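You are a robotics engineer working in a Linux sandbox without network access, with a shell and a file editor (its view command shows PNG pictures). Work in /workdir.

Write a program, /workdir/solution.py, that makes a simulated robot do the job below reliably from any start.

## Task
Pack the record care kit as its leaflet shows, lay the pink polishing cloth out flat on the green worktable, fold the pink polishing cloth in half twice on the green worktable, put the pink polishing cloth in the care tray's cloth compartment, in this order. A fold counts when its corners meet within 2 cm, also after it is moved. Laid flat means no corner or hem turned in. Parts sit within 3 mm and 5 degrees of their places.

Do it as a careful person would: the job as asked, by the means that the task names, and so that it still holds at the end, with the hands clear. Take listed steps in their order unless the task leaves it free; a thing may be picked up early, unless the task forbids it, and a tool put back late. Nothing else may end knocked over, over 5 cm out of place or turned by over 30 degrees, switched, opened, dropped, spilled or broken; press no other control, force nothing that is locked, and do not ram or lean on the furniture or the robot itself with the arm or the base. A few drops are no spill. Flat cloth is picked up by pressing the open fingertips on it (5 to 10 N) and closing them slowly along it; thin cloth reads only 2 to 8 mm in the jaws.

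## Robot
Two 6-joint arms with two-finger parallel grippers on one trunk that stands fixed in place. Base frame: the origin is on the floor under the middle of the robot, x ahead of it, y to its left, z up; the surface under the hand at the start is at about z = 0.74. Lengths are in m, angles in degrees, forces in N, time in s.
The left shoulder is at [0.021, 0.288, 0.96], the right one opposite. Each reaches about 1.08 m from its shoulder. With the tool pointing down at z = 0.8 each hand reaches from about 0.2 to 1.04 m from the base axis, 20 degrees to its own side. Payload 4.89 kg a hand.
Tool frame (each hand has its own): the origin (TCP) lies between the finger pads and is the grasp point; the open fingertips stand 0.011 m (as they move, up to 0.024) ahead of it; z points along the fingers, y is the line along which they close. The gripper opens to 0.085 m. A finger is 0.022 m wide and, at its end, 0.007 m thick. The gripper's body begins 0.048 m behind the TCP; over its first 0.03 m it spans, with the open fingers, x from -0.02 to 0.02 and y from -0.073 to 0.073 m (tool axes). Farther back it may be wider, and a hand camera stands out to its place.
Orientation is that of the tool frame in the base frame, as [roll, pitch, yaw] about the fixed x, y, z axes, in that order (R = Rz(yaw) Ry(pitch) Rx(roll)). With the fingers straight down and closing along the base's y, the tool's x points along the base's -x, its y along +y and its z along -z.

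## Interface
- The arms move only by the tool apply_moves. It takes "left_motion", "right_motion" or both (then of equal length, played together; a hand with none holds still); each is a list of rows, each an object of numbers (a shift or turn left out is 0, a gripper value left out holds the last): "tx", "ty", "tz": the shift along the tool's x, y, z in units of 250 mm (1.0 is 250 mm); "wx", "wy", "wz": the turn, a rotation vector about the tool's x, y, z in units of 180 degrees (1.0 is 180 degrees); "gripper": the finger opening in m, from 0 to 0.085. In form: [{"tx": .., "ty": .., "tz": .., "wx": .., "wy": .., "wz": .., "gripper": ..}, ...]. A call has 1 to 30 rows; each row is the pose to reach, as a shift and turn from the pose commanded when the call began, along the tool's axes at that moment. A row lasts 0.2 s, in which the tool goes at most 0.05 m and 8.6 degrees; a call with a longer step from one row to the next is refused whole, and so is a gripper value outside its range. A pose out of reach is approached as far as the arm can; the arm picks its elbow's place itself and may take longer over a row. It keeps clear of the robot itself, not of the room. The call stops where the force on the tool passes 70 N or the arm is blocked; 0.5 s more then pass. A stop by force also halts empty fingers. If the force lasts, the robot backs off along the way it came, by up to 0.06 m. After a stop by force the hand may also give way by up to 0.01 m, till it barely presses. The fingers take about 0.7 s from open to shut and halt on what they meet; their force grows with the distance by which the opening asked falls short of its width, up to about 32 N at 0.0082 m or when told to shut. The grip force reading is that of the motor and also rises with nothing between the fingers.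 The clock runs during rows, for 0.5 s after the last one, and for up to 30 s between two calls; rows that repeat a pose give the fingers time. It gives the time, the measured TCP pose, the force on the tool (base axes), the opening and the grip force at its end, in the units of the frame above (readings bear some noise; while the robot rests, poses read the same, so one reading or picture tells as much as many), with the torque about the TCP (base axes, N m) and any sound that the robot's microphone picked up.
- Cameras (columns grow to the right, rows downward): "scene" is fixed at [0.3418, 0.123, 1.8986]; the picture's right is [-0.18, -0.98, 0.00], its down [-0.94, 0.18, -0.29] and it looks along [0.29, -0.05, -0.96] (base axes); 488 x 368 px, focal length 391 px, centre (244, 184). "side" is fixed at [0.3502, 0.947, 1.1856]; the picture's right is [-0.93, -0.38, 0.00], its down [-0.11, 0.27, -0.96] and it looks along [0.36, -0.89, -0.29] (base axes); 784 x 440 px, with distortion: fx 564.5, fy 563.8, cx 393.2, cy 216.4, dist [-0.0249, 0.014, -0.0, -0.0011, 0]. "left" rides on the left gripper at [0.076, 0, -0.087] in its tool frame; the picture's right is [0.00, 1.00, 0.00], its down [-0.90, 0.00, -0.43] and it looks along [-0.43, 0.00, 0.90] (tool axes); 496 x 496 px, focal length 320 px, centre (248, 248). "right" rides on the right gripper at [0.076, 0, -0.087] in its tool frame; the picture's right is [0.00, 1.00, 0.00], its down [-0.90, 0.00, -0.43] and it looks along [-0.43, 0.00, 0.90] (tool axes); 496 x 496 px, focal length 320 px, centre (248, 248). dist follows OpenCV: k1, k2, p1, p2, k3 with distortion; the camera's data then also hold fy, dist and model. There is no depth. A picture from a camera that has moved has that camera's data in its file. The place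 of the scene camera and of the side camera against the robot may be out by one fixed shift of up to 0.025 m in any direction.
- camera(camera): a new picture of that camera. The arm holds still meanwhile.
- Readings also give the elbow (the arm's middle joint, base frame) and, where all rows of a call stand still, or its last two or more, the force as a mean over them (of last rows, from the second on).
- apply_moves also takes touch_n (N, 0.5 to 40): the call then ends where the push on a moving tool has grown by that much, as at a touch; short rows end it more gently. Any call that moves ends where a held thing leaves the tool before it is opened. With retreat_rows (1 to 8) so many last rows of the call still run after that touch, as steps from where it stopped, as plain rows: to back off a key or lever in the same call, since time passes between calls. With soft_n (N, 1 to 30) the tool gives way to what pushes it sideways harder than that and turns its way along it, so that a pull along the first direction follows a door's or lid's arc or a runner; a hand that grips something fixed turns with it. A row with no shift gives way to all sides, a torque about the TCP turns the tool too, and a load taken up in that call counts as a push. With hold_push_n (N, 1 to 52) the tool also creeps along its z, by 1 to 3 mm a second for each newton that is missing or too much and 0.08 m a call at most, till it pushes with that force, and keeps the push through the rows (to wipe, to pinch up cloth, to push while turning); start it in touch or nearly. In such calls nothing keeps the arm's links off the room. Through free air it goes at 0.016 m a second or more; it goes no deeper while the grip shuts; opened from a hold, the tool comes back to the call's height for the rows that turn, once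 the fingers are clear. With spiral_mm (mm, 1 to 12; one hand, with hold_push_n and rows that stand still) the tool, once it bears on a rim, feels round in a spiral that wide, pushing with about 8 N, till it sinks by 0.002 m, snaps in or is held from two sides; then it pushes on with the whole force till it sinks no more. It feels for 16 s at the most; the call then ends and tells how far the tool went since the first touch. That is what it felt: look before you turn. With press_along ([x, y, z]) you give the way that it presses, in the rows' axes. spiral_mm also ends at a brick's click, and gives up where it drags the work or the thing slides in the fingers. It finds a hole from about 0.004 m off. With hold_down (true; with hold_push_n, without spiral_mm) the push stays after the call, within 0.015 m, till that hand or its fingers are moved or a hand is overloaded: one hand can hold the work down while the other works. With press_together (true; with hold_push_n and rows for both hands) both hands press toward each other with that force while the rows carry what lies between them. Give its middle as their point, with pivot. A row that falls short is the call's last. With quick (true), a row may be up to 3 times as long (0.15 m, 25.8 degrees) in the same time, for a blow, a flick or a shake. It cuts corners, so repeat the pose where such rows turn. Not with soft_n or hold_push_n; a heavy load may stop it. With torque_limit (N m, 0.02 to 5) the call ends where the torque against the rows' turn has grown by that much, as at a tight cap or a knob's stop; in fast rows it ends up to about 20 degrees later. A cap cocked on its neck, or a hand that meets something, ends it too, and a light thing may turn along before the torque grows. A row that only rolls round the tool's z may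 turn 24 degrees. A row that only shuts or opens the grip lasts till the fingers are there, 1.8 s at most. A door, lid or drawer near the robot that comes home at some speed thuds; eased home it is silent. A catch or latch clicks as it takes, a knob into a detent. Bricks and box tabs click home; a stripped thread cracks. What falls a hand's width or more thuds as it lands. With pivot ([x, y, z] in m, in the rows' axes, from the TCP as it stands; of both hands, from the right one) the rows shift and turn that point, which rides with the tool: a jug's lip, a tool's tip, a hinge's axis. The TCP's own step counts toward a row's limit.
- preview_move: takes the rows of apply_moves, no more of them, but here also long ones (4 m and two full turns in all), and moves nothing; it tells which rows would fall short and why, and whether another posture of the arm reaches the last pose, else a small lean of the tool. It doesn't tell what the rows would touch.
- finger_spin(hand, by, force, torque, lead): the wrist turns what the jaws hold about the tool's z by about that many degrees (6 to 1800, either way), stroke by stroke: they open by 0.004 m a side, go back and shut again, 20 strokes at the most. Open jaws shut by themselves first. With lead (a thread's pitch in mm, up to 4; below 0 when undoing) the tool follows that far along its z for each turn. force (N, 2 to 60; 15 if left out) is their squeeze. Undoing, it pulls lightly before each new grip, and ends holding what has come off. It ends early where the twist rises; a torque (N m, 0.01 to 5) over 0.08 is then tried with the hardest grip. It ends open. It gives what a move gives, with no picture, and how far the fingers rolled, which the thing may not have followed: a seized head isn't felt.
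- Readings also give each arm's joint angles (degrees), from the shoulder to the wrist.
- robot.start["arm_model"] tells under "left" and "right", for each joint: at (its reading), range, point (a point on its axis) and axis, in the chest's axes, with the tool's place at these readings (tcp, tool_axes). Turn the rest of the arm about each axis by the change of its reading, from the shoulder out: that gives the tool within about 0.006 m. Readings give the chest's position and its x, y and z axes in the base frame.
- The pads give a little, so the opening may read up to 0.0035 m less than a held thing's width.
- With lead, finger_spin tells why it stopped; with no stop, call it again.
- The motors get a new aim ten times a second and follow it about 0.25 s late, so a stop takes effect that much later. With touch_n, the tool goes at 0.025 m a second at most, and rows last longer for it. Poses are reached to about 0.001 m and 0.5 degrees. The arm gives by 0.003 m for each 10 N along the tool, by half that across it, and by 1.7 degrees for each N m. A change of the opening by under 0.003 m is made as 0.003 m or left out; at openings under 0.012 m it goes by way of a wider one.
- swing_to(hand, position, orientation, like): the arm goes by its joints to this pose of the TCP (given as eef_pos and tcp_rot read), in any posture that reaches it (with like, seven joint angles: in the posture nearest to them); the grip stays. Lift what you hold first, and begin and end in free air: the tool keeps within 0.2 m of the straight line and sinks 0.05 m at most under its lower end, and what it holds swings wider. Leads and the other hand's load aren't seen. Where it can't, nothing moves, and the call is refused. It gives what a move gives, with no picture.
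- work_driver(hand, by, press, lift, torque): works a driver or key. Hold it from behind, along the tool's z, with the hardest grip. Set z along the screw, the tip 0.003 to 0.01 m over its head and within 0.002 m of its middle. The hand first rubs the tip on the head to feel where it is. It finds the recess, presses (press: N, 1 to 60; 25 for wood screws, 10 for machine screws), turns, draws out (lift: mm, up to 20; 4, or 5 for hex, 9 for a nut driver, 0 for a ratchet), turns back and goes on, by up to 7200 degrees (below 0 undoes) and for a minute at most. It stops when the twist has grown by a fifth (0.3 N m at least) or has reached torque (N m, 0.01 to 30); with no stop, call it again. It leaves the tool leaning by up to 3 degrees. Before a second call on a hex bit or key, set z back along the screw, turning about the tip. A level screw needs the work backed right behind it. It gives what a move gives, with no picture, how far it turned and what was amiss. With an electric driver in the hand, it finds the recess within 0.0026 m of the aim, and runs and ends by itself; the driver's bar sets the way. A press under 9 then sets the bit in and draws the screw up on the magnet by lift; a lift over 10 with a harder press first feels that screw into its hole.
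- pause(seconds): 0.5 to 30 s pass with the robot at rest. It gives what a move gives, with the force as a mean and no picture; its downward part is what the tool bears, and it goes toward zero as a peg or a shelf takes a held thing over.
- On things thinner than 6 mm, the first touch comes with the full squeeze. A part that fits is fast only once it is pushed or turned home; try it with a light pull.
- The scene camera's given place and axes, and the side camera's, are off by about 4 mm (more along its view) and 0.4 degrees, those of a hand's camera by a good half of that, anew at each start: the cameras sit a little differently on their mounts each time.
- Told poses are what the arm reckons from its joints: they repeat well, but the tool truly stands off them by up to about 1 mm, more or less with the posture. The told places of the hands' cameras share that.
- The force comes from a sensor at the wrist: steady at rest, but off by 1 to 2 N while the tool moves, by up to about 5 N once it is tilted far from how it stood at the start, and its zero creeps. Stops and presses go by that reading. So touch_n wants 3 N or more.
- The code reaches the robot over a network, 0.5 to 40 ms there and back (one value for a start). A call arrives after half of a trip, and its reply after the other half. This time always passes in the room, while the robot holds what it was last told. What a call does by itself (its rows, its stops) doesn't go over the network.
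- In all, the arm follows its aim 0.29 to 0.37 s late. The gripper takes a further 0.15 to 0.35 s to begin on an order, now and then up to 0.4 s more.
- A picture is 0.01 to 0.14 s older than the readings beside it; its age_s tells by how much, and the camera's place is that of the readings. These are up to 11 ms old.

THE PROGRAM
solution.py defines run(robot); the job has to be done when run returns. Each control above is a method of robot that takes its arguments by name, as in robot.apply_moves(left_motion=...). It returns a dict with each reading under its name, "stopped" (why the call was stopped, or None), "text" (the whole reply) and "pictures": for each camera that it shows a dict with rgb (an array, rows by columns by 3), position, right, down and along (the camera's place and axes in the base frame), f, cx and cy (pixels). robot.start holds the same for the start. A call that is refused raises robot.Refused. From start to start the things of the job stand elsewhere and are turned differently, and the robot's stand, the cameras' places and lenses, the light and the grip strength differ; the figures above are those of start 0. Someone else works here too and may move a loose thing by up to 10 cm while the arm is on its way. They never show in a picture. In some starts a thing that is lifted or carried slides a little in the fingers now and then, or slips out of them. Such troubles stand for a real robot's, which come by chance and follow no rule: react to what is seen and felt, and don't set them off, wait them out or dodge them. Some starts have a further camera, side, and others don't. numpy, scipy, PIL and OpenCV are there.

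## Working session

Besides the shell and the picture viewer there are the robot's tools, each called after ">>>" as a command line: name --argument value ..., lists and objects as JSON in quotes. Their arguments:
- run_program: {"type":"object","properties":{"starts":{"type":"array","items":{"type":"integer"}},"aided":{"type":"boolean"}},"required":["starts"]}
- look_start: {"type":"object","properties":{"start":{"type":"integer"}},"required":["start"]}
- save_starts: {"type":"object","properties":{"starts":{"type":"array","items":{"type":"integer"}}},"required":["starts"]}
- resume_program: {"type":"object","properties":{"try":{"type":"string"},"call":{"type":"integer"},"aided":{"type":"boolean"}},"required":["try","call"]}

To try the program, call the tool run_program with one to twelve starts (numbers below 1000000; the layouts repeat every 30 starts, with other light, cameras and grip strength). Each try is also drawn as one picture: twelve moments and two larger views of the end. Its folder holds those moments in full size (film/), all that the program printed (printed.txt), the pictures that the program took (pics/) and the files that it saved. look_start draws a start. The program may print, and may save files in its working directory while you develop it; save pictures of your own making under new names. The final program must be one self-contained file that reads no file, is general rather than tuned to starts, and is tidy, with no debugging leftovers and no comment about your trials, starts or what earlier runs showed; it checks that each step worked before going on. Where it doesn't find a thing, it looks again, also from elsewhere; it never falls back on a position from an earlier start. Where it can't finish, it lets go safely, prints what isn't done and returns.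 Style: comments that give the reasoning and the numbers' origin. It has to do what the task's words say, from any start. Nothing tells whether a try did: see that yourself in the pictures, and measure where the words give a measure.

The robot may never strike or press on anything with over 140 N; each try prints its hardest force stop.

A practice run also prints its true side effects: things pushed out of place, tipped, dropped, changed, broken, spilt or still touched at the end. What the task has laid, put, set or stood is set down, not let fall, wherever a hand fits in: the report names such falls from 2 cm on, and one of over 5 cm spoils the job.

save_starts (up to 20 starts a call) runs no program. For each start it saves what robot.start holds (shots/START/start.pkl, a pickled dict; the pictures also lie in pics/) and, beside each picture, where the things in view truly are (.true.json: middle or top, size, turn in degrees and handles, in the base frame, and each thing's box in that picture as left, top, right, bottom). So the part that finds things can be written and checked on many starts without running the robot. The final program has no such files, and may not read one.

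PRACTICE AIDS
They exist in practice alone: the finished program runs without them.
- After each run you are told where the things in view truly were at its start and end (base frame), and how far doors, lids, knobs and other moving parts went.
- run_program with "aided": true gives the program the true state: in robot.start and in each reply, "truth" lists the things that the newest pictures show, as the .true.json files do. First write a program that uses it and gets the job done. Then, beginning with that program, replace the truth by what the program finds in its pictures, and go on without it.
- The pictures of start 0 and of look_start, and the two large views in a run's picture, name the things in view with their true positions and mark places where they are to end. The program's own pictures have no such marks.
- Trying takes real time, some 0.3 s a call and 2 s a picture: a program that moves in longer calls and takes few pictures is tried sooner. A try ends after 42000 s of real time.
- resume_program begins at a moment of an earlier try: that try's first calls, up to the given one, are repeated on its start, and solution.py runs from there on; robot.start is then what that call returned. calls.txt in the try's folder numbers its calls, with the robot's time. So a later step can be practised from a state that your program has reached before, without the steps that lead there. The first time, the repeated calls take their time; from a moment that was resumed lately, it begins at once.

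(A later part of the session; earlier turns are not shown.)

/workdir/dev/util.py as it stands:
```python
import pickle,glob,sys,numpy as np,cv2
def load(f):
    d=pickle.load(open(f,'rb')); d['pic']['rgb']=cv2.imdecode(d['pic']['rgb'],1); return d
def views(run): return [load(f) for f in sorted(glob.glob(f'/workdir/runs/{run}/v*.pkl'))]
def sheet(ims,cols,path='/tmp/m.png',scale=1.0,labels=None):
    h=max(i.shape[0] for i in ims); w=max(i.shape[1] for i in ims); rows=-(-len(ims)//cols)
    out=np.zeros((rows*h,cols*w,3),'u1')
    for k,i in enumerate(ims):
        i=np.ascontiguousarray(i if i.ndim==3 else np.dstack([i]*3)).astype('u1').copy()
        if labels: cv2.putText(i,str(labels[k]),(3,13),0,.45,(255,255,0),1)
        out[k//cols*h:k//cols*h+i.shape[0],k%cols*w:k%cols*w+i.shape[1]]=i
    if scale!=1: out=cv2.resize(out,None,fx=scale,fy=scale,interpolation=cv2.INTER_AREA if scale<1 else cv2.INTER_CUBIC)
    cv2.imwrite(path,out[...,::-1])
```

```bash
cd /workdir; cat src/66_fold.py src/68_stow.py src/90_run.py
```

```text
# ------------------------------------------------------------------------------------------------
# Folding the cloth
# ------------------------------------------------------------------------------------------------

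FOLD_OPENINGS = (0.046, 0.054, 0.040)   # narrower jaws raise no pleat, much wider ones a flat-topped one
STRIP_HEADING = 15                      # nearer to straight ahead, the two wrists would meet
HALF_HANG = 0.113                       # how far half the cloth hangs below the fingertips, less the pleat
LEAD = 30                               # the hands' lean into the way they go as they lay a fold down
SPLAY = 8                               # the right hand's lean away from the left one, for the wrists' room
ARCH_OPENING = 0.075                    # the arch is some 60 mm wide at its foot
ARCH_FLANK = 0.050                      # what those jaws gather of each half, with what has risen before
ARCH_CREST = ARCH_FLANK - 0.018         # the right fingertips, 18 mm below the crest, stand so much higher


def lies_folded(cloth, length, tolerance):
    """Whether the outline is that of a neat fold, half the cloth's side wide and that long.

    A fold's bulge and the blur add some 5 mm to each span; layers that miss each other add their offset.
    """
    excess = cloth.spans() - [CLOTH_SIDE / 2, length]
    return (excess.min() > -0.015 and excess.max() < tolerance and cloth.sides().min() > CLOTH_SIDE / 2 - 0.018
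            and cloth.area > 0.9 * length * CLOTH_SIDE / 2)


def hem_ends(view, near, out):
    """The two ends of the strip's side that faces that way, seen from a hand just over it; or None."""
    pixels = np.argwhere(ndimage.binary_opening(pink_in(view)))[:, ::-1]
    points = view.on_plane(pixels, TABLE_Z + 0.003)[:, :2] - near
    points = points[dist(points, 0) < 0.17]
    along, outward = points @ left_of(out), points @ out
    # The side's middle rises with the arch, so its place is taken where it still lies on the table.
    bands = [outward[abs(along - at) < 0.008] for at in (-0.055, 0.055)]
    if not all(map(len, bands)):
        return None
    side = near + out * np.mean([band.max() for band in bands])
    return np.array([side + left_of(out) * along[np.argmax(outward + sign * along)] for sign in (-1, 1)])


class Folder(Flattener):
    """Folds the flat cloth twice.

    Each time it is lifted by the line of the fold to be. Its halves then hang alike, so their corners meet
    without being aimed at. They flare by some 25 mm, which the hands' lead and a drag over the table take
    out of the half that comes to lie underneath.
    """

    def fold_once(self, cloth):
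        """Double the cloth from the middles of its side hems, into a strip that points at the robot."""
        outs = {hand: cloth.axis(side) for hand, side in SIDES.items()}
        heading = bearing(outs["left"])
        points = {hand: cloth.edge(out) - 0.010 * out for hand, out in outs.items()}
        if self.take(**{hand: self.pinches(hand, heading, [(points[hand], opening) for opening in FOLD_OPENINGS])
                        for hand in HANDS}):
            self.lay_strip(heading)
        self.let_go(*HANDS)

    def lay_strip(self, heading, drag=0.075):
        """Lift the held middle line, turn it from that heading to the strip's, and lay it down."""
        tips, way = np.array([self.tip(hand)[:2] for hand in HANDS]), toward(STRIP_HEADING - 90)
        middle, end = tips.mean(0), self.spot + 0.05 * way
        start, tracks = end - (HALF_HANG + drag) * way, {hand: [] for hand in HANDS}
        for (hand, side), share in itertools.product(SIDES.items(), np.linspace(0, 1, 6)):
            turn = share * (STRIP_HEADING - heading)
            point = middle + share * (start - middle) + side[1] * dist(*tips) / 2 * toward(heading + turn)
            tracks[hand].append(self.reaching(hand, level(point, TABLE_Z + HALF_HANG + 0.022),
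                                              self.yaw(hand) + turn, self.lean(hand) + share * LEAD * way))
        self.place = end - 0.06 * way
        if self.arms.move(step=0.03, settle=2, **tracks):
            self.drape(HANDS, way, trailing(HALF_HANG, drag), LEAD)

    def fold_twice(self, cloth):
        """Double the strip, whose fold lies on the right and whose two hems lie on the left.

        Nothing ties those hems together, and a pinch there often misses the lower one. So the right hand
        pinches the fold and tips it up, which arches both layers, and the left jaws clamp that arch.
        """
        out = cloth.axis(LEFT)
        fold, hems = cloth.edge(-out) + 0.010 * out, cloth.edge(out) - 0.004 * out
        foot, apart = self.raise_arch(fold, hems, out), dist(fold, hems) - 0.002
        if foot is not None and self.clamp_arch(foot, out, apart):
            self.lay_arch(out, apart)
        self.let_go(*HANDS)

    def raise_arch(self, fold, hems, out):
        """Pinch the strip at the fold and tip it up; returns where the hems' middle has gone, or None."""
        roll = (4 - SPLAY) * out
        right = self.pinches("right", bearing(out), [(fold, FOLD_OPENINGS[0])], roll)
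        left = self.pinches("left", bearing(out) - 180, [(hems + 0.012 * out, WIDE_OPEN)])
        if not (left and right and self.approach(left=left[0], right=right[0])):
            return None
        # The strip may have been moved since it was seen.
        before = hem_ends(self.bench.look("left"), hems, out)
        if before is None or dist(before.mean(0), hems) > 0.016 or not self.set_down(right=right[0]):
            return None
        self.close(["right"], firmly=True)
        tipped = with_tip(level(fold, TABLE_Z + 0.034), self.yaw("right"), roll - 18 * out)
        if not (self.holds("right") and self.arms.move(step=0.008, turn=5, settle=1, right=tipped)):
            return None
        # An arch that reaches the hems draws their ends together by some 30 mm.
        after = hem_ends(self.bench.look("left"), hems, out)
        if after is None or dist(*before) - dist(*after) < 0.008:
            return None
        return hems + after.mean(0) - before.mean(0)

    def clamp_arch(self, foot, out, apart):
        """Shut the left jaws on the arch's flanks, while the right hand rises with its crest.

        The fingertips stay 8 mm over the table. Pressing on it, they would drag the upper layer alone.
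        """
        arms = self.arms
        left = self.pinches("left", bearing(out) - 180, [(foot, ARCH_OPENING)])
        if not (left and arms.move(left=shifted(left[0].frame, 0.07 * UP), grip={"left": ARCH_OPENING})
                and arms.move(left=shifted(left[0].frame, 0.008 * UP), step=0.02, settle=1)):
            return False
        crest = with_tip(level(foot - apart * out, TABLE_Z + 0.014 + ARCH_CREST), self.yaw("right"),
                         -(SPLAY + 10) * out)
        gaps = np.linspace(arms.gap("left"), 0, 7)
        tracks = {"left": [shifted(arms.aim["left"], (fingertip(gap) - fingertip(gaps[0])) * UP)
                           for gap in np.pad(np.maximum(gaps, 0.006), (1, 2), "edge")],
                  "right": [arms.aim["right"]] * 2 + arms.line("right", arms.aim["right"], crest, 6) + [crest] * 2}
        if not arms.play(tracks, {"left": [None, *closing(gaps), None, None, None]}, sprung=True):
            arms.move(right=crest, grip={"left": 0.0}, settle=3)
        arms.set_grip(left=0.0)
        return self.holds(*HANDS)

    def lay_arch(self, out, apart, drag=0.07):
        """Lift the clamped strip clear of the table, and lay it down with the new fold toward the robot."""
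        arms, way, hang = self.arms, left_of(out), CLOTH_SIDE / 2 - ARCH_FLANK
        yaws, lead = {hand: self.yaw(hand) for hand in HANDS}, LEAD + 3

        def right_at(point, crest_lean, lean):
            crest = ARCH_CREST * spin(level(left_of(way)), crest_lean) @ UP
            return self.reaching("right", point - level(apart * out) + crest, yaws["right"], lean * way - SPLAY * out)

        def carry(marks, lean, step):
            points = [level(point, TABLE_Z + height) for point, height in marks]
            return arms.move(left=[self.reaching("left", point, yaws["left"], lean * way) for point in points],
                             right=[right_at(point, lean, lean) for point in points], step=step, settle=1)

        end = self.spot + (0.075 - ARCH_CREST) * way + apart / 2 * out
        start = end - (hang + drag) * way
        marks = [(start + run * way, height) for height, run in trailing(hang, drag, 0.008)[::2]] + [(end, 0.008)]
        if not (carry([(self.tip("left"), hang + 0.015)], 0, 0.025) and carry([(start, hang + 0.02)], lead, 0.03)
                and carry(marks, lead, 0.03)):
            return
        self.place = end - 0.06 * out
        # The left hand leaves sideways. The right one then leads the crest over and down, lest it fall back.
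        arms.set_grip(left=0.022)
        arms.move(step=0.02, left=[shifted(arms.aim["left"], level(run * out, rise))
                                   for run, rise in ((0.035, 0.004), (0.07, 0.04))])
        arms.move(step=0.015, right=[right_at(level(end + run * way, TABLE_Z + 0.006), angle, lead)
                                     for angle, run in ((60, 0.002), (90, 0.006))])

    def fold(self, cloth, slack):
        """Fold the flat cloth twice; returns its outline, or None if a fold isn't neat."""
        for step, length, z, tolerance in ((self.fold_once, CLOTH_SIDE, 0.002, 0.014),
                                           (self.fold_twice, CLOTH_SIDE / 2, 0.004, 0.012)):
            before = cloth.area
            for _ in range(3):
                step(cloth)
                cloth = self.see((0.34, 0.42, 0.48), TABLE_Z + z)
                if cloth.area < 0.95 * before:      # else the hands missed it, and it lies as it did
                    break
            if not lies_folded(cloth, length, tolerance + slack):
                return None
        return cloth


# ------------------------------------------------------------------------------------------------
# Stowing the cloth
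# ------------------------------------------------------------------------------------------------

EDGE_PINCH = (0.006, 0.040)             # depth and opening; a bigger bite draws the top layer off the others
STOW_REACH = 0.043                      # the held place ends this far beyond the compartment's middle
RUN_UP = 0.17                           # from this far before that middle the cloth is drawn straight in
# The fingertips' way from the compartment's middle, and their height.
OVER_THE_RIM = ((-0.15, TRAY_TOP + 0.022), (-0.10, TRAY_TOP + 0.029), (-0.03, TRAY_TOP + 0.022),
                (0.015, TRAY_TOP), (STOW_REACH, POCKET_FLOOR + 0.006))
FOLD_TRIES = 8


class Stower(Folder):
    """Draws the folded cloth into the tray."""

    @property
    def bay(self):
        return apply(self.bench.tray, [CLOTH_BAY[0], 0, 0])[:2]

    def find_tray(self):
        self.bench.track_tray([self.view_of(self.bench.tray[:2, 3], 0.36)])

    def way_in(self):
        """Points on the table that the cloth is drawn past, and the way along which it then enters the tray."""
        to_foam = unit(self.bench.tray[:2, 3] - self.bay)
        if to_foam @ LEFT < 0:
            return [self.bay - RUN_UP * to_foam], to_foam
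        # The compartment is at the tray's other end. The cloth goes along behind the tray, and a little
        # too far, since what trails cuts the corner.
        way = left_of(to_foam)
        return [self.bay - (RUN_UP + 0.02) * way + ahead * to_foam for ahead in (0.46, -0.24)], way

    def plan_stowing(self, edge, out, way):
        """A hand that can take the cloth at this edge and end in the compartment, its pinch and its yaw."""
        turn, end = wrap(bearing(way) - bearing(out)), self.bay + STOW_REACH * way
        for hand in ("right", "left"):
            for yaw in self.yaws_for(hand, edge, bearing(out) + 90, end, turn):
                # The hand leans so that one finger stands on the table and the other on the four layers.
                pinches = self.pinches(hand, yaw, [(edge - EDGE_PINCH[0] * out, EDGE_PINCH[1])], 5 * out)
                released = with_tip(level(end + 0.012 * way, POCKET_FLOOR + 0.006), yaw + turn)
                if pinches and self.is_clear(hand, released, 0.030):
                    return hand, pinches, yaw
        raise GiveUp("no hand gets from the folded cloth to its compartment")

    def stow(self, cloth):
        """Take the folded cloth by its second fold, which wraps all its layers, and draw it over the rim.

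        Its loose corners stay on the ground, one on the other; hanging free they would part.
        """
        out = cloth.axis(-AHEAD)
        points, way = self.way_in()
        hand, pinches, yaw = self.plan_stowing(cloth.edge(out), out, way)
        if self.take(drift=-out, **{hand: pinches}):
            held = self.tip(hand)[:2]
            legs = list(zip([held] + points, points))
            turns = [np.clip(wrap(bearing(goal - start) - bearing(out)), -60, 120) for start, goal in legs]
            # It is first turned on the spot, so that it is never pushed.
            radius = dist(held, cloth.middle)
            path = [self.reaching(hand, level(held + radius * (toward(bearing(out) + turn) - out), TABLE_Z + 0.02),
                                  yaw + turn) for turn in np.linspace(0, turns[0], 5)[1:]]
            legs[0] = tip_of(path[-1])[:2], points[0]
            path += [self.reaching(hand, level(start + share * (goal - start), TABLE_Z + 0.035), yaw + turn)
                     for (start, goal), turn in zip(legs, turns) for share in (0.3, 0.7)]
            yaw += wrap(bearing(way) - bearing(out))
            path += [self.reaching(hand, level(self.bay + run * way, z), yaw) for run, z in OVER_THE_RIM]
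            if (self.arms.move(step=0.022, **{hand: path[:-3]})
                    and self.arms.move(step=0.018, settle=1, **{hand: path[-3:]})):
                # The hand moves on as it opens, so that the rear finger doesn't push the upper layer back.
                self.arms.play({hand: [shifted(self.arms.aim[hand], level(run * way))
                                       for run in (0, 0.004, 0.008, 0.012, 0.012)]},
                               {hand: [0.016, 0.023, 0.030, None, None]})
                self.place = self.bay
        self.let_go(hand)

    def put_away(self, cloth, slack):
        """Stow the folded cloth, and tell whether it then lies in its compartment, still folded."""
        for _ in range(3):
            self.find_tray()
            self.stow(cloth)
            cloth = self.see((0.30, 0.40), POCKET_FLOOR + 0.004)
            if self.ground_at(cloth.middle) > TABLE_Z:
                break
            cloth = self.see((0.34, 0.42), TABLE_Z + 0.004)
            if not lies_folded(cloth, CLOTH_SIDE / 2, 0.012 + slack):
                return False
        self.find_tray()
        points = apply(inverse(self.bench.tray), np.insert(cloth.points, 2, 0, axis=1)) - [CLOTH_BAY[0], 0, 0]
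        # Laying it down leaves a wave or two in it, so its outline is less even than on the table.
        excess = cloth.spans() - CLOTH_SIDE / 2
        return outside(CLOTH_BAY[1], points).max() < 0.002 and excess.min() > -0.020 and excess.max() < 0.0135 + slack

    def finish(self):
        """Lay flat, fold and stow; whatever goes amiss on the way, the cloth is laid flat again."""
        self.survey()
        for attempt in range(FOLD_TRIES):
            # Handling stretches the cloth and leaves creases in it, so later tries are allowed a little more.
            slack = 0.0005 * attempt
            cloth = self.fold(self.lay_flat(), slack)
            if cloth and self.put_away(cloth, slack):
                return
        raise GiveUp("the cloth does not lie neatly folded in its compartment")


# ------------------------------------------------------------------------------------------------
# The job
# ------------------------------------------------------------------------------------------------

def stand_clear(packer, folder):
    """Set down whatever is held, and take both hands up."""
    if packer.part is not None and packer.holding():
        try:
            packer.set_down()
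        except GiveUp:
            # With no free place for it, the part goes down where the hand is.
            packer.arms.move(right=at_height(packer.arms.aim["right"], TABLE_Z), step=0.005, options={"touch_n": 4})
            packer.let_go(packer.width + RELEASE)
    holding = [hand for hand in HANDS if folder.holds(hand)]
    if holding and folder.bare is not None:
        folder.let_go(*holding)
    folder.rise()


def run(robot):
    bench = Bench(robot)
    packer, folder = Packer(bench), Stower(bench)
    undone = ["packing the kit", "laying the cloth flat, folding it and stowing it"]
    try:
        bench.take_stock()
        packer.pack_all()
        undone.pop(0)
        folder.finish()
        undone = ["the last check of the kit"]
        packer.pack_all()
        print("The kit is packed, and the cloth lies folded twice in its compartment.")
    except (GiveUp, robot.Refused) as trouble:
        print(f"Stopped, because {trouble}. Not done: {'; '.join(undone)}.")
    stand_clear(packer, folder)
```

```bash
cd /workdir; cat dev/R.sh; dev/R.sh 071 | cut -c1-260; cat dev/n1.py dev/n2.py
```

```text
#!/bin/bash
for r in /workdir/runs/$1*; do echo "== ${r##*/} $(grep -o 'real [0-9]*/[0-9]*' $r/log.txt | tail -1)"; grep -E '^R |GIVEUP|CRASH|Error' $r/log.txt | sed 's/^R / /; s/   */ /g' | grep -E "${2:-.}"; done
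== 071_start960 real 2/1574
 lay_flat open 1.0 area 0.995 real 778
 strip True v44 far -11 -22 near -2 -3 top 21 spans [134. 263.] real 871
 raise_arch [ 2. -13.] gap 3.6
 clamp_arch True 4.4
 quarter True v49 | al -1 3 -8 lat -15 -4 1 dz 8 -7 -8 top 22 | err 24 spans [132.7 135.8] real 1006
 stowgrip True 4.4
 tray v53 | al 37 28 26 lat 11 18 12 dz 16 0 -1 top 34 | err 42 spans [142.4 151.8] real 1085
 put_away False
GIVEUP dev time
== 071_start962 real 1/703
 lay_flat open 1.0 area 0.987 real 297
 strip True v27 far -6 -2 near -3 -1 top 13 spans [134. 261.] real 408
 raise_arch [ 3. -12.] gap 4.4
 clamp_arch True 4.4
 quarter True v32 | al 2 -1 -13 lat -5 0 4 dz -1 -3 -4 top 20 | err 18 spans [132.2 133.9] real 591
 stowgrip True 4.8
 tray v36 | al 3 -2 -5 lat -1 -4 -11 dz -1 -3 -4 top 32 | err 13 spans [136.3 136.7] real 702
 put_away True
== 071_start965 real 1/1619
 lay_flat open 0.98 area 0.970 real 258
 strip True v26 far -8 -0 near -6 -2 top 13 spans [135. 264.] real 370
 raise_arch [ 1. -13.] gap 3.6
 clamp_arch True 4.4
 quarter False v31 | al 7 8 -10 lat -11 -11 -2 dz -1 -6 -9 top 29 | err 20 spans [132. 140.4] real 592
GIVEUP dev time
== 071_start968 real 1/765
 lay_flat open 1.0 area 0.996 real 336
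 strip True v29 far -7 -0 near -5 -2 top 13 spans [135. 263.] real 447
 raise_arch [ 3. -12.] gap 3.2
 clamp_arch True 4.0
 quarter True v34 | al 3 -0 -11 lat -5 -1 3 dz -6 -9 -10 top 19 | err 16 spans [133.2 134.7] real 666
 stowgrip True 4.8
 tray v38 | al 1 -2 -5 lat 2 -1 -8 dz -6 -9 -10 top 32 | err 14 spans [135.2 136.8] real 764
 put_away True
== 071_start970 real 2/1741
 lay_flat open 0.96 area 0.958 real 1377
 strip True v61 far 1 -1 near 31 -11 top 25 spans [133. 264.] real 1462
 raise_arch [ 2. -10.] gap 4.0
 clamp_arch True 4.4
 quarter True v66 | al 6 -15 -6 lat -3 -20 6 dz -12 -10 -8 top 22 | err 27 spans [133.9 135.1] real 1644
 stowgrip True 4.4
 tray v70 | al 3 10 -6 lat 4 -9 -3 dz -13 -21 -17 top 39 | err 25 spans [135.3 137.2] real 1739
 put_away True
== 071_start972 real 1/852
 lay_flat open 1.0 area 0.980 real 382
 strip True v31 far -7 -2 near -4 -2 top 14 spans [132. 263.] real 492
 raise_arch [ 2. -11.] gap 3.6
 clamp_arch True 4.4
 quarter True v36 | al 4 6 -7 lat -9 -6 -1 dz -9 -11 -12 top 22 | err 14 spans [133.2 135.7] real 705
 stowgrip True 4.4
 tray v40 | al -1 -2 -8 lat -4 0 2 dz -9 -10 -12 top 32 | err 14 spans [136.9 137.2] real 851
 put_away True
== 071_start975 real 1/754
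 lay_flat open 1.0 area 1.001 real 305
 strip True v28 far -4 -2 near -5 -2 top 13 spans [132. 261.] real 413
 raise_arch [ 3. -13.] gap 3.2
 clamp_arch True 4.0
 quarter True v33 | al 5 5 -13 lat -7 -6 0 dz -1 -3 -3 top 21 | err 20 spans [133.4 135. ] real 651
 stowgrip True 3.6
 tray v37 | al 5 4 2 lat 4 1 -8 dz 0 -3 -4 top 31 | err 13 spans [136.3 138.4] real 753
 put_away True
== 071_start977 real 1/1061
 lay_flat open 0.99 area 0.993 real 743
 strip True v39 far -0 -1 near 21 -9 top 17 spans [130. 262.] real 839
 raise_arch [ 2. -12.] gap 3.2
 clamp_arch True 4.0
 quarter True v44 | al 7 -14 -8 lat -2 -18 2 dz -3 -6 -5 top 15 | err 27 spans [130.2 135.5] real 987
 stowgrip True 4.3
 tray v48 | al -1 -1 -15 lat 9 -4 1 dz 2 -16 -12 top 35 | err 22 spans [139.6 140.1] real 1060
 put_away True
== 071_start979 real 1/740
 lay_flat open 0.98 area 0.969 real 292
 strip True v28 far -7 -2 near -2 -1 top 13 spans [134. 261.] real 403
 raise_arch [ 3. -11.] gap 3.1
 clamp_arch True 4.4
 quarter True v33 | al 4 2 -11 lat -7 -4 2 dz -3 -6 -5 top 21 | err 18 spans [133. 135.9] real 634
 stowgrip True 4.1
 tray v37 | al 5 1 -2 lat 2 -1 -8 dz -2 -5 -5 top 32 | err 12 spans [136.4 137.7] real 739
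 put_away True
== 071_start982 real 1/1111
 lay_flat open 0.98 area 0.970 real 799
 strip True v36 far 20 6 near -4 -3 top 19 spans [132. 258.] real 893
 raise_arch [ 5. -12.] gap 3.2
 clamp_arch True 4.0
 quarter True v41 | al 19 21 9 lat 3 -5 2 dz 3 -4 -4 top 21 | err 21 spans [131.5 133.3] real 1033
 stowgrip True 3.6
 tray v45 | al 2 2 -8 lat 30 30 19 dz 3 -6 -6 top 37 | err 30 spans [137. 140.5] real 1110
 put_away True
== 071_start985 real 1/712
 lay_flat open 1.0 area 0.992 real 271
 strip True v28 far -3 -2 near -2 -0 top 12 spans [134. 261.] real 387
 raise_arch [ 2. -13.] gap 3.4
 clamp_arch True 4.2
 quarter True v33 | al 6 5 -12 lat -9 -8 1 dz 0 -3 -3 top 26 | err 21 spans [133.7 135.7] real 602
 stowgrip True 4.2
 tray v37 | al 4 2 -1 lat 1 -3 -11 dz -1 -3 -3 top 35 | err 13 spans [136.7 137. ] real 711
 put_away True
== 071_start988 real 1/760
 lay_flat open 1.0 area 0.990 real 290
 strip True v27 far -10 -4 near -4 -1 top 12 spans [132. 261.] real 400
 raise_arch [ 3. -12.] gap 3.1
 clamp_arch True 4.0
 quarter True v32 | al 3 3 -12 lat -9 -1 6 dz 0 -4 -4 top 22 | err 21 spans [133.4 136.2] real 614
 stowgrip True 3.7
 tray v36 | al -1 -1 -11 lat -4 3 7 dz -2 -3 -4 top 31 | err 15 spans [138. 138.7] real 759
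 put_away True
LIMIT[0] = 1500
import random as _random
ORDER = [0, 1, 2, 3]; AX = [AHEAD]
def look_truth():
    SPY[0].camera('scene'); return np.array(TRUTH['pink polishing cloth']['own_corners']) * 1000, 1000 * (TRUTH['pink polishing cloth']['top_z'] - TABLE_Z)
def now_truth(): return np.array(TRUTH['pink polishing cloth']['own_corners']) * 1000, 1000 * (TRUTH['pink polishing cloth']['top_z'] - TABLE_Z)
def f0(a): return ' '.join('%4.0f' % x for x in a)
def strip_order(u):
    S, top = now_truth(); far = np.argsort(-S[:, :2] @ u)
    a, b = far[:2]; na = [k for k in far[2:] if (k - a) % 2][0]; nb = [k for k in far[2:] if k != na][0]
    ORDER[:] = [a, b, nb, na] if S[a, 2] + S[na, 2] > S[b, 2] + S[nb, 2] else [b, a, na, nb]
    return S[ORDER], top
def rec(tag, cloth):
    u = AX[0]; F, top = now_truth(); F = F[ORDER]; D = F - F[0]
    err = max(dist(a, b) for a in F for b in F)
    log('R', tag, 'v%d' % SPY[0].n, '| al', f0(D[1:, :2] @ u), 'lat', f0(D[1:, :2] @ left_of(u)), 'dz', f0(D[1:, 2]), 'top %.0f' % top, '| err %.0f' % err, 'spans %s' % (1000 * cloth.spans()).round(1), 'real %.0f' % (_time.time() - SPY[0].t0))
_lf = lies_folded
def lies_folded(cloth, length, tol):
    ok = _lf(cloth, length, tol)
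    try:
        if length > 0.2:
            u = AX[0] = -left_of(cloth.axis(LEFT)); S, top = strip_order(u); v = left_of(u)
            log('R strip', ok, 'v%d' % SPY[0].n, 'far', f0([(S[1] - S[0])[:2] @ u, (S[1] - S[0])[:2] @ v]), 'near', f0([(S[2] - S[3])[:2] @ u, (S[2] - S[3])[:2] @ v]), 'top %.0f' % top, 'spans', (1000 * cloth.spans()).round(), 'real %.0f' % (_time.time() - SPY[0].t0))
        else: rec('quarter %s' % ok, cloth)
    except Exception as e: log('R ?', ok, (1000 * cloth.spans()).round())
    return ok
_see3 = ClothHands.see
def see3(self, *a, **k):
    o = _see3(self, *a, **k)
    if len(a) > 1 and a[1] > POCKET_FLOOR:
        rec('tray', o); _pickle.dump((self.bench.tray, self.bench.mount, self.bench.gains), open('tray%d.pkl' % SPY[0].n, 'wb'))
    return o
ClothHands.see = see3
_pa = Stower.put_away
def pa(self, *a):
    ok = _pa(self, *a); log('R put_away', ok); return ok
Stower.put_away = pa
def tell(owner, name, text):
    old = getattr(owner, name)
    def g(self, *a, **k):
        r = old(self, *a, **k); log('R', name, text(self, r, *a)); return r
    setattr(owner, name, g)
tell(Folder, 'raise_arch', lambda s, r, fold, hems, out: 'None' if r is None else '%s gap %.1f' % ((1000 * (r - hems)).round(), 1000 * s.arms.gap('right')))
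tell(Folder, 'clamp_arch', lambda s, r, *a: '%s %.1f' % (r, 1000 * s.arms.gap('left')))
tell(Flattener, 'lay_flat', lambda s, r: 'open %s area %.3f real %.0f' % (TRUTH['pink polishing cloth']['lies_open'], r.area / CLOTH_SIDE ** 2, _time.time() - SPY[0].t0))
_tk = ClothHands.take
def tk(self, *a, **k):
    r = _tk(self, *a, **k)
    if SPY[0].tag.startswith('stow'): log('R stowgrip', r, *['%.1f' % (1000 * self.arms.gap(h)) for h in k if h in HANDS])
    return r
ClothHands.take = tk
trace(Packer, 'pack', enter=True); trace(Packer, 'pick', 'insert', 'set_down', 'all_seated')
def body(r, f): f.finish()
run = guarded(body)
```

```bash
cd /workdir; cat dev/lib.py dev/tv.py dev/raw.py; cat dev/c0.py | head -150
```

```text
import sys,glob; sys.path.insert(0,'/workdir/dev')
from util import *
for f in sorted(glob.glob('/workdir/src/*.py')): exec(compile(open(f).read(),f,'exec'))
np.set_printoptions(precision=3,suppress=True,linewidth=200)
TN=dict(zip([p.name for p in KIT],['green bubble level','walnut record brush','purple stylus gel pot','black stylus scale','silver record weight','red stylus box','yellow stylus brush','orange cleaner bottle','blue cleaner bottle','brass spindle adapter']))
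def true_pose(part,t): return pose(np.array(t['centre'])-UP*part.height/2,spin(UP,t['yaw']))
def overlay(V,part,T,size=240,pad=1.25,draw=True):
    c=V.project(part.middle(T)); r=pad*np.hypot(part.radius,part.height/2)*V.focal/max((part.middle(T)-V.eye)@V.frame[:3,2],.05); s=size/2/r
    im=cv2.warpAffine(V.rgb,np.array([[s,0,size/2-s*c[0]],[0,s,size/2-s*c[1]]]),(size,size),flags=cv2.INTER_CUBIC).clip(0,255).astype('u1')
    if draw:
        for p in (V.project(apply(T,part.edges_from(apply(inverse(T),V.eye))[0]))-c)*s+size/2: cv2.circle(im,(int(round(p[0]*4)),int(round(p[1]*4))),3,(0,255,255),-1,cv2.LINE_AA,2)
    return im
def run_views(run):
    try: mount=pickle.load(open(f'/workdir/runs/{run}/mount.pkl','rb'))
    except Exception: mount={h:np.eye(4) for h in HANDS}
    out=[]
    for n,d in enumerate(views(run)):
        if d['camera'] not in HANDS: out.append(None); continue
        V=View(d['pic'],mount[d['camera']],d['last'][d['camera']+'_finger_gap']); V.d=d; V.tag=d['tag']; V.n=n+1; out.append(V)
    return out
def true_tray(V):
    t=V.d['all']['record care tray']; return pose([*t['centre'][:2],0],spin(UP,t['yaw']))
def recal(run):
    vs=run_views(run); T,m,met=refine_tray(true_tray(vs[0]),vs[:6],mount=np.eye(4),reaches=(7,5,4,3,2,2))
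    for V in vs:
        if V is not None and V.d['camera']=='right': V.frame=V.told@m
    return [V for V in vs if V is not None],T,m
def state(V):
    "true tray, packed parts and the frames of the loose ones"
    T=true_tray(V); packed=[]; loose={}
    for p in KIT:
        q=V.d['all'].get(TN[p.name])
        if q and dist(p.middle(T@p.pocket),q['centre'])<0.004: packed.append(p)
        elif q: loose[p]=true_pose(p,q)
    return T,packed,loose
def masked(V,frames):
    o=copy.copy(V); o.clear=V.clear.copy()
    for p,f in frames.items(): o.hide(apply(f,p.edge))
    return o
"""tv.py cols RUN:n ... : straightened top views (x up, y left) with the true corners marked"""
import sys,os; from util import *
ims=[];lab=[]
for a in sys.argv[2:]:
    run,ns=a.split(':')
    for n in ns.split(','):
        d=load(f'/workdir/runs/{run}/v{int(n):03d}.pkl'); p=d['pic']; im=p['rgb']
        L=open(f'/workdir/runs/{run}/log.txt').read().split('\n'); i=[k for k,l in enumerate(L) if f'pic v{int(n):03d}' in l][0]
        l=next(l for l in L[i:] if l.startswith('CLOTH')); C=np.array([[float(x) for x in w.split(',')] for w in l.split()[2:6]])/1000
        r,g,b=np.moveaxis(im.astype(float)+10,-1,0); m=(r>1.3*g)&(b>.95*g)&(r>1.15*b); m=cv2.morphologyEx(m.astype('u1'),cv2.MORPH_OPEN,np.ones((9,9))); y,x=np.nonzero(m)
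        ray=p['along']+(np.median(x)-p['cx'])/p['f']*np.array(p['right'])+(np.median(y)-p['cy'])/p['f']*np.array(p['down']); z0=.745+.015*(C[:,2].min()>.012); c=p['position']+ray*(z0-p['position'][2])/ray[2]
        S=float(os.environ.get('SPAN',.22)); u=(np.arange(390)-195)*S/390; P=np.dstack([c[0]-u[:,None]+0*u,c[1]-u[None]+0*u[:,None],np.full((390,390),z0)])-p['position']; z=P@p['along']
        o=cv2.remap(im,(p['cx']+p['f']*(P@p['right'])/z).astype('f4'),(p['cy']+p['f']*(P@p['down'])/z).astype('f4'),cv2.INTER_CUBIC); o=(255*np.clip((o/255.-.12)*1.45,0,1)).astype('u1').copy()
        for k,q in enumerate(C):
            xy=(int(195-(q[1]-c[1])*390/S),int(195-(q[0]-c[0])*390/S)); cv2.circle(o,xy,2,[(255,255,0),(0,255,255),(0,0,255),(0,0,0)][k],-1)
        ims.append(o); lab.append(f'{run[4:]} v{n}')
sheet(ims,int(sys.argv[1]),labels=lab)
"""raw.py cols RUN:n,n ... : raw pictures (CROP=x0,y0,x1,y1 SC=scale)"""
import sys,os; from util import *
ims=[];lab=[]; c=[int(x) for x in os.environ.get('CROP','0,0,784,496').split(',')]
for a in sys.argv[2:]:
    run,ns=a.split(':')
    for n in ns.split(','):
        im=load(f'/workdir/runs/{run.replace("_","_start") if "start" not in run else run}/v{int(n):03d}.pkl')['pic']['rgb'][c[1]:c[3],c[0]:c[2]]
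        s=float(os.environ.get('SC',1)); ims.append(cv2.resize(im,None,fx=s,fy=s,interpolation=cv2.INTER_CUBIC if s>1 else cv2.INTER_AREA)); lab.append(f'{run} v{n}')
sheet(ims,int(sys.argv[1]),labels=lab)
def truth(tag):
    t = TRUTH.get('pink polishing cloth')
    if not t: return np.zeros((4, 3))
    C = np.array(t['own_corners']); d = lambda i, j: '%.0f' % (1000 * dist(C[i], C[j]))
    log('CLOTH', tag, *['%.0f,%.0f,%.0f' % tuple((c - [0, 0, TABLE_Z]) * 1000) for c in C], 'open', t['lies_open'], 'top %.0f' % (1000 * (t['top_z'] - TABLE_Z)), 'd', d(0, 1), d(1, 2), d(2, 3), d(3, 0), 'x', d(0, 2), d(1, 3)); LAST[:] = C; return C
LAST = np.zeros((4, 3))
def who(tip):
    d = dist(LAST[:, :2], tip); return '*%d' % d.argmin() if d.min() < 0.015 else '-'
_see = ClothHands.see
def see(self, *a, **k):
    o = _see(self, *a, **k); C = truth('see'); q = o.quad()
    log('  OUT sides', (dist(q, np.roll(q, -1, 0)) * 1000).round(), 'span', (1000 * o.spans()).round(), 'area %.3f' % (o.area / CLOTH_SIDE ** 2), 'FLAT' * bool(lies_flat(o)), o.real.all(), *['%.0f,%.0f:%.2f%s' % (*c.tip * 1000, c.chance, who(c.tip)) for c in sorted(o.corners(), key=lambda c: -c.chance)[:5]])
    return o
ClothHands.see = see
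_lg = ClothHands.let_go
def lg(self, *hands, **kw):
    SPY[0].camera('scene'); truth('letgo'); _lg(self, *hands, **kw)
ClothHands.let_go = lg
_dr = ClothHands.drape
def dr(self, hands, *a, **kw):
    SPY[0].camera('side' if 'side' in SPY[0].start.get('pictures', {'side': 1}) else 'scene'); truth('hanging')
    log('  GRIP', *['%s:%s/%.0f' % (h[0], dist(LAST, self.tip(h)).argmin(), 1000 * dist(LAST, self.tip(h)).min()) for h in hands], '%.0f' % (1000 * dist(*map(self.tip, HANDS))), a[0])
    return _dr(self, hands, *a, **kw)
ClothHands.drape = dr
_pi = ClothHands.close
def pi(self, hands, **k):
    g = {h: self.arms.gap(h) for h in hands}; _pi(self, hands, **k)
    if SPY[0].tag.startswith(('fold_twice', 'stow')): SPY[0].camera(list(hands)[0]); truth('taken')
    log('  PINCH', *['%s %.0f,%.0f g%.0f lean%.0f -> %.1f;' % (h[0], *self.tip(h)[:2] * 1000, g[h] * 1000, np.hypot(*self.lean(h)), 1000 * self.arms.gap(h)) for h in hands])
ClothHands.close = pi
_su = ClothHands.survey
def su(self):
    _su(self); log('SPOT', self.spot, self.far_x, TRUTH.get('green worktable', {}).get('top'))
ClothHands.survey = su
trace(Flattener, 'smooth', 'spread', 'pull', 'draw', 'lay_flat', enter=True); trace(Folder, 'fold_once', 'fold_twice', enter=True); trace(Stower, 'stow', 'put_away', enter=True); trace(ClothHands, 'take', 'drape')

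def prepare(robot):
    """Stock, the two parts left of the board, survey."""
    r = Spy(robot); SPY.append(r); bench = Bench(r)
    bench.take_stock(); _pickle.dump((bench.mount, bench.tray), open('mount.pkl', 'wb'))
    if not _os.environ.get('NOPACK'):
        packer = Packer(bench)
        for part in [p for p in KIT if TN[p.name].startswith(('silver', 'blue'))]:
            for k in range(1, 5):
                if part not in bench.packed and (part not in bench.loose or part.middle(bench.loose[part])[1] > bench.tray[1, 3] + 0.12 or k > 1): packer.pack(part, k)
    f = Stower(bench); return r, f
def variant(n, salt=0):
    import zlib
    return zlib.crc32(repr((salt, SPY[0].start['pictures']['scene']['rgb'][::40, ::40].sum())).encode()) % n
def guarded(body):
    def run(robot):
        try: body(*prepare(robot)); log('DONE')
        except GiveUp as e: log('GIVEUP', e)
        except Exception:
            import traceback; log('CRASH', traceback.format_exc())
        SPY[0].camera('scene'); truth('end')
    return run
def cheat():
    """Corner chances and pairs from the truth."""
    def worth(self, c): return (1.0 if dist(LAST[:, :2], c.tip).min() < 0.009 else 0.3 if who(c.tip) != '-' else 0.05) * c.chance * 0.4 ** sum(dist(c.tip, p) < 0.04 for p in self.tried)
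    Flattener.worth = worth
    old = Flattener.pairs
    def pairs(self, cloth, corners):
        odd = lambda a, b: (dist(LAST[:, :2], a.tip).argmin() - dist(LAST[:, :2], b.tip).argmin()) % 2
        return sorted([(w * (1 if odd(a, b) else 0.05), a, b) for w, a, b in old(self, cloth, corners)], key=lambda e: -e[0])
    Flattener.pairs = pairs
LIMIT = [4800]
_see2 = ClothHands.see
def see2(self, *a, **k):
    if _time.time() - SPY[0].t0 > LIMIT[0] and SPY[0].tag.startswith('lay_flat'):
        _see2(self, *a, **k); raise GiveUp('dev time')
    return _see2(self, *a, **k)
ClothHands.see = see2
```

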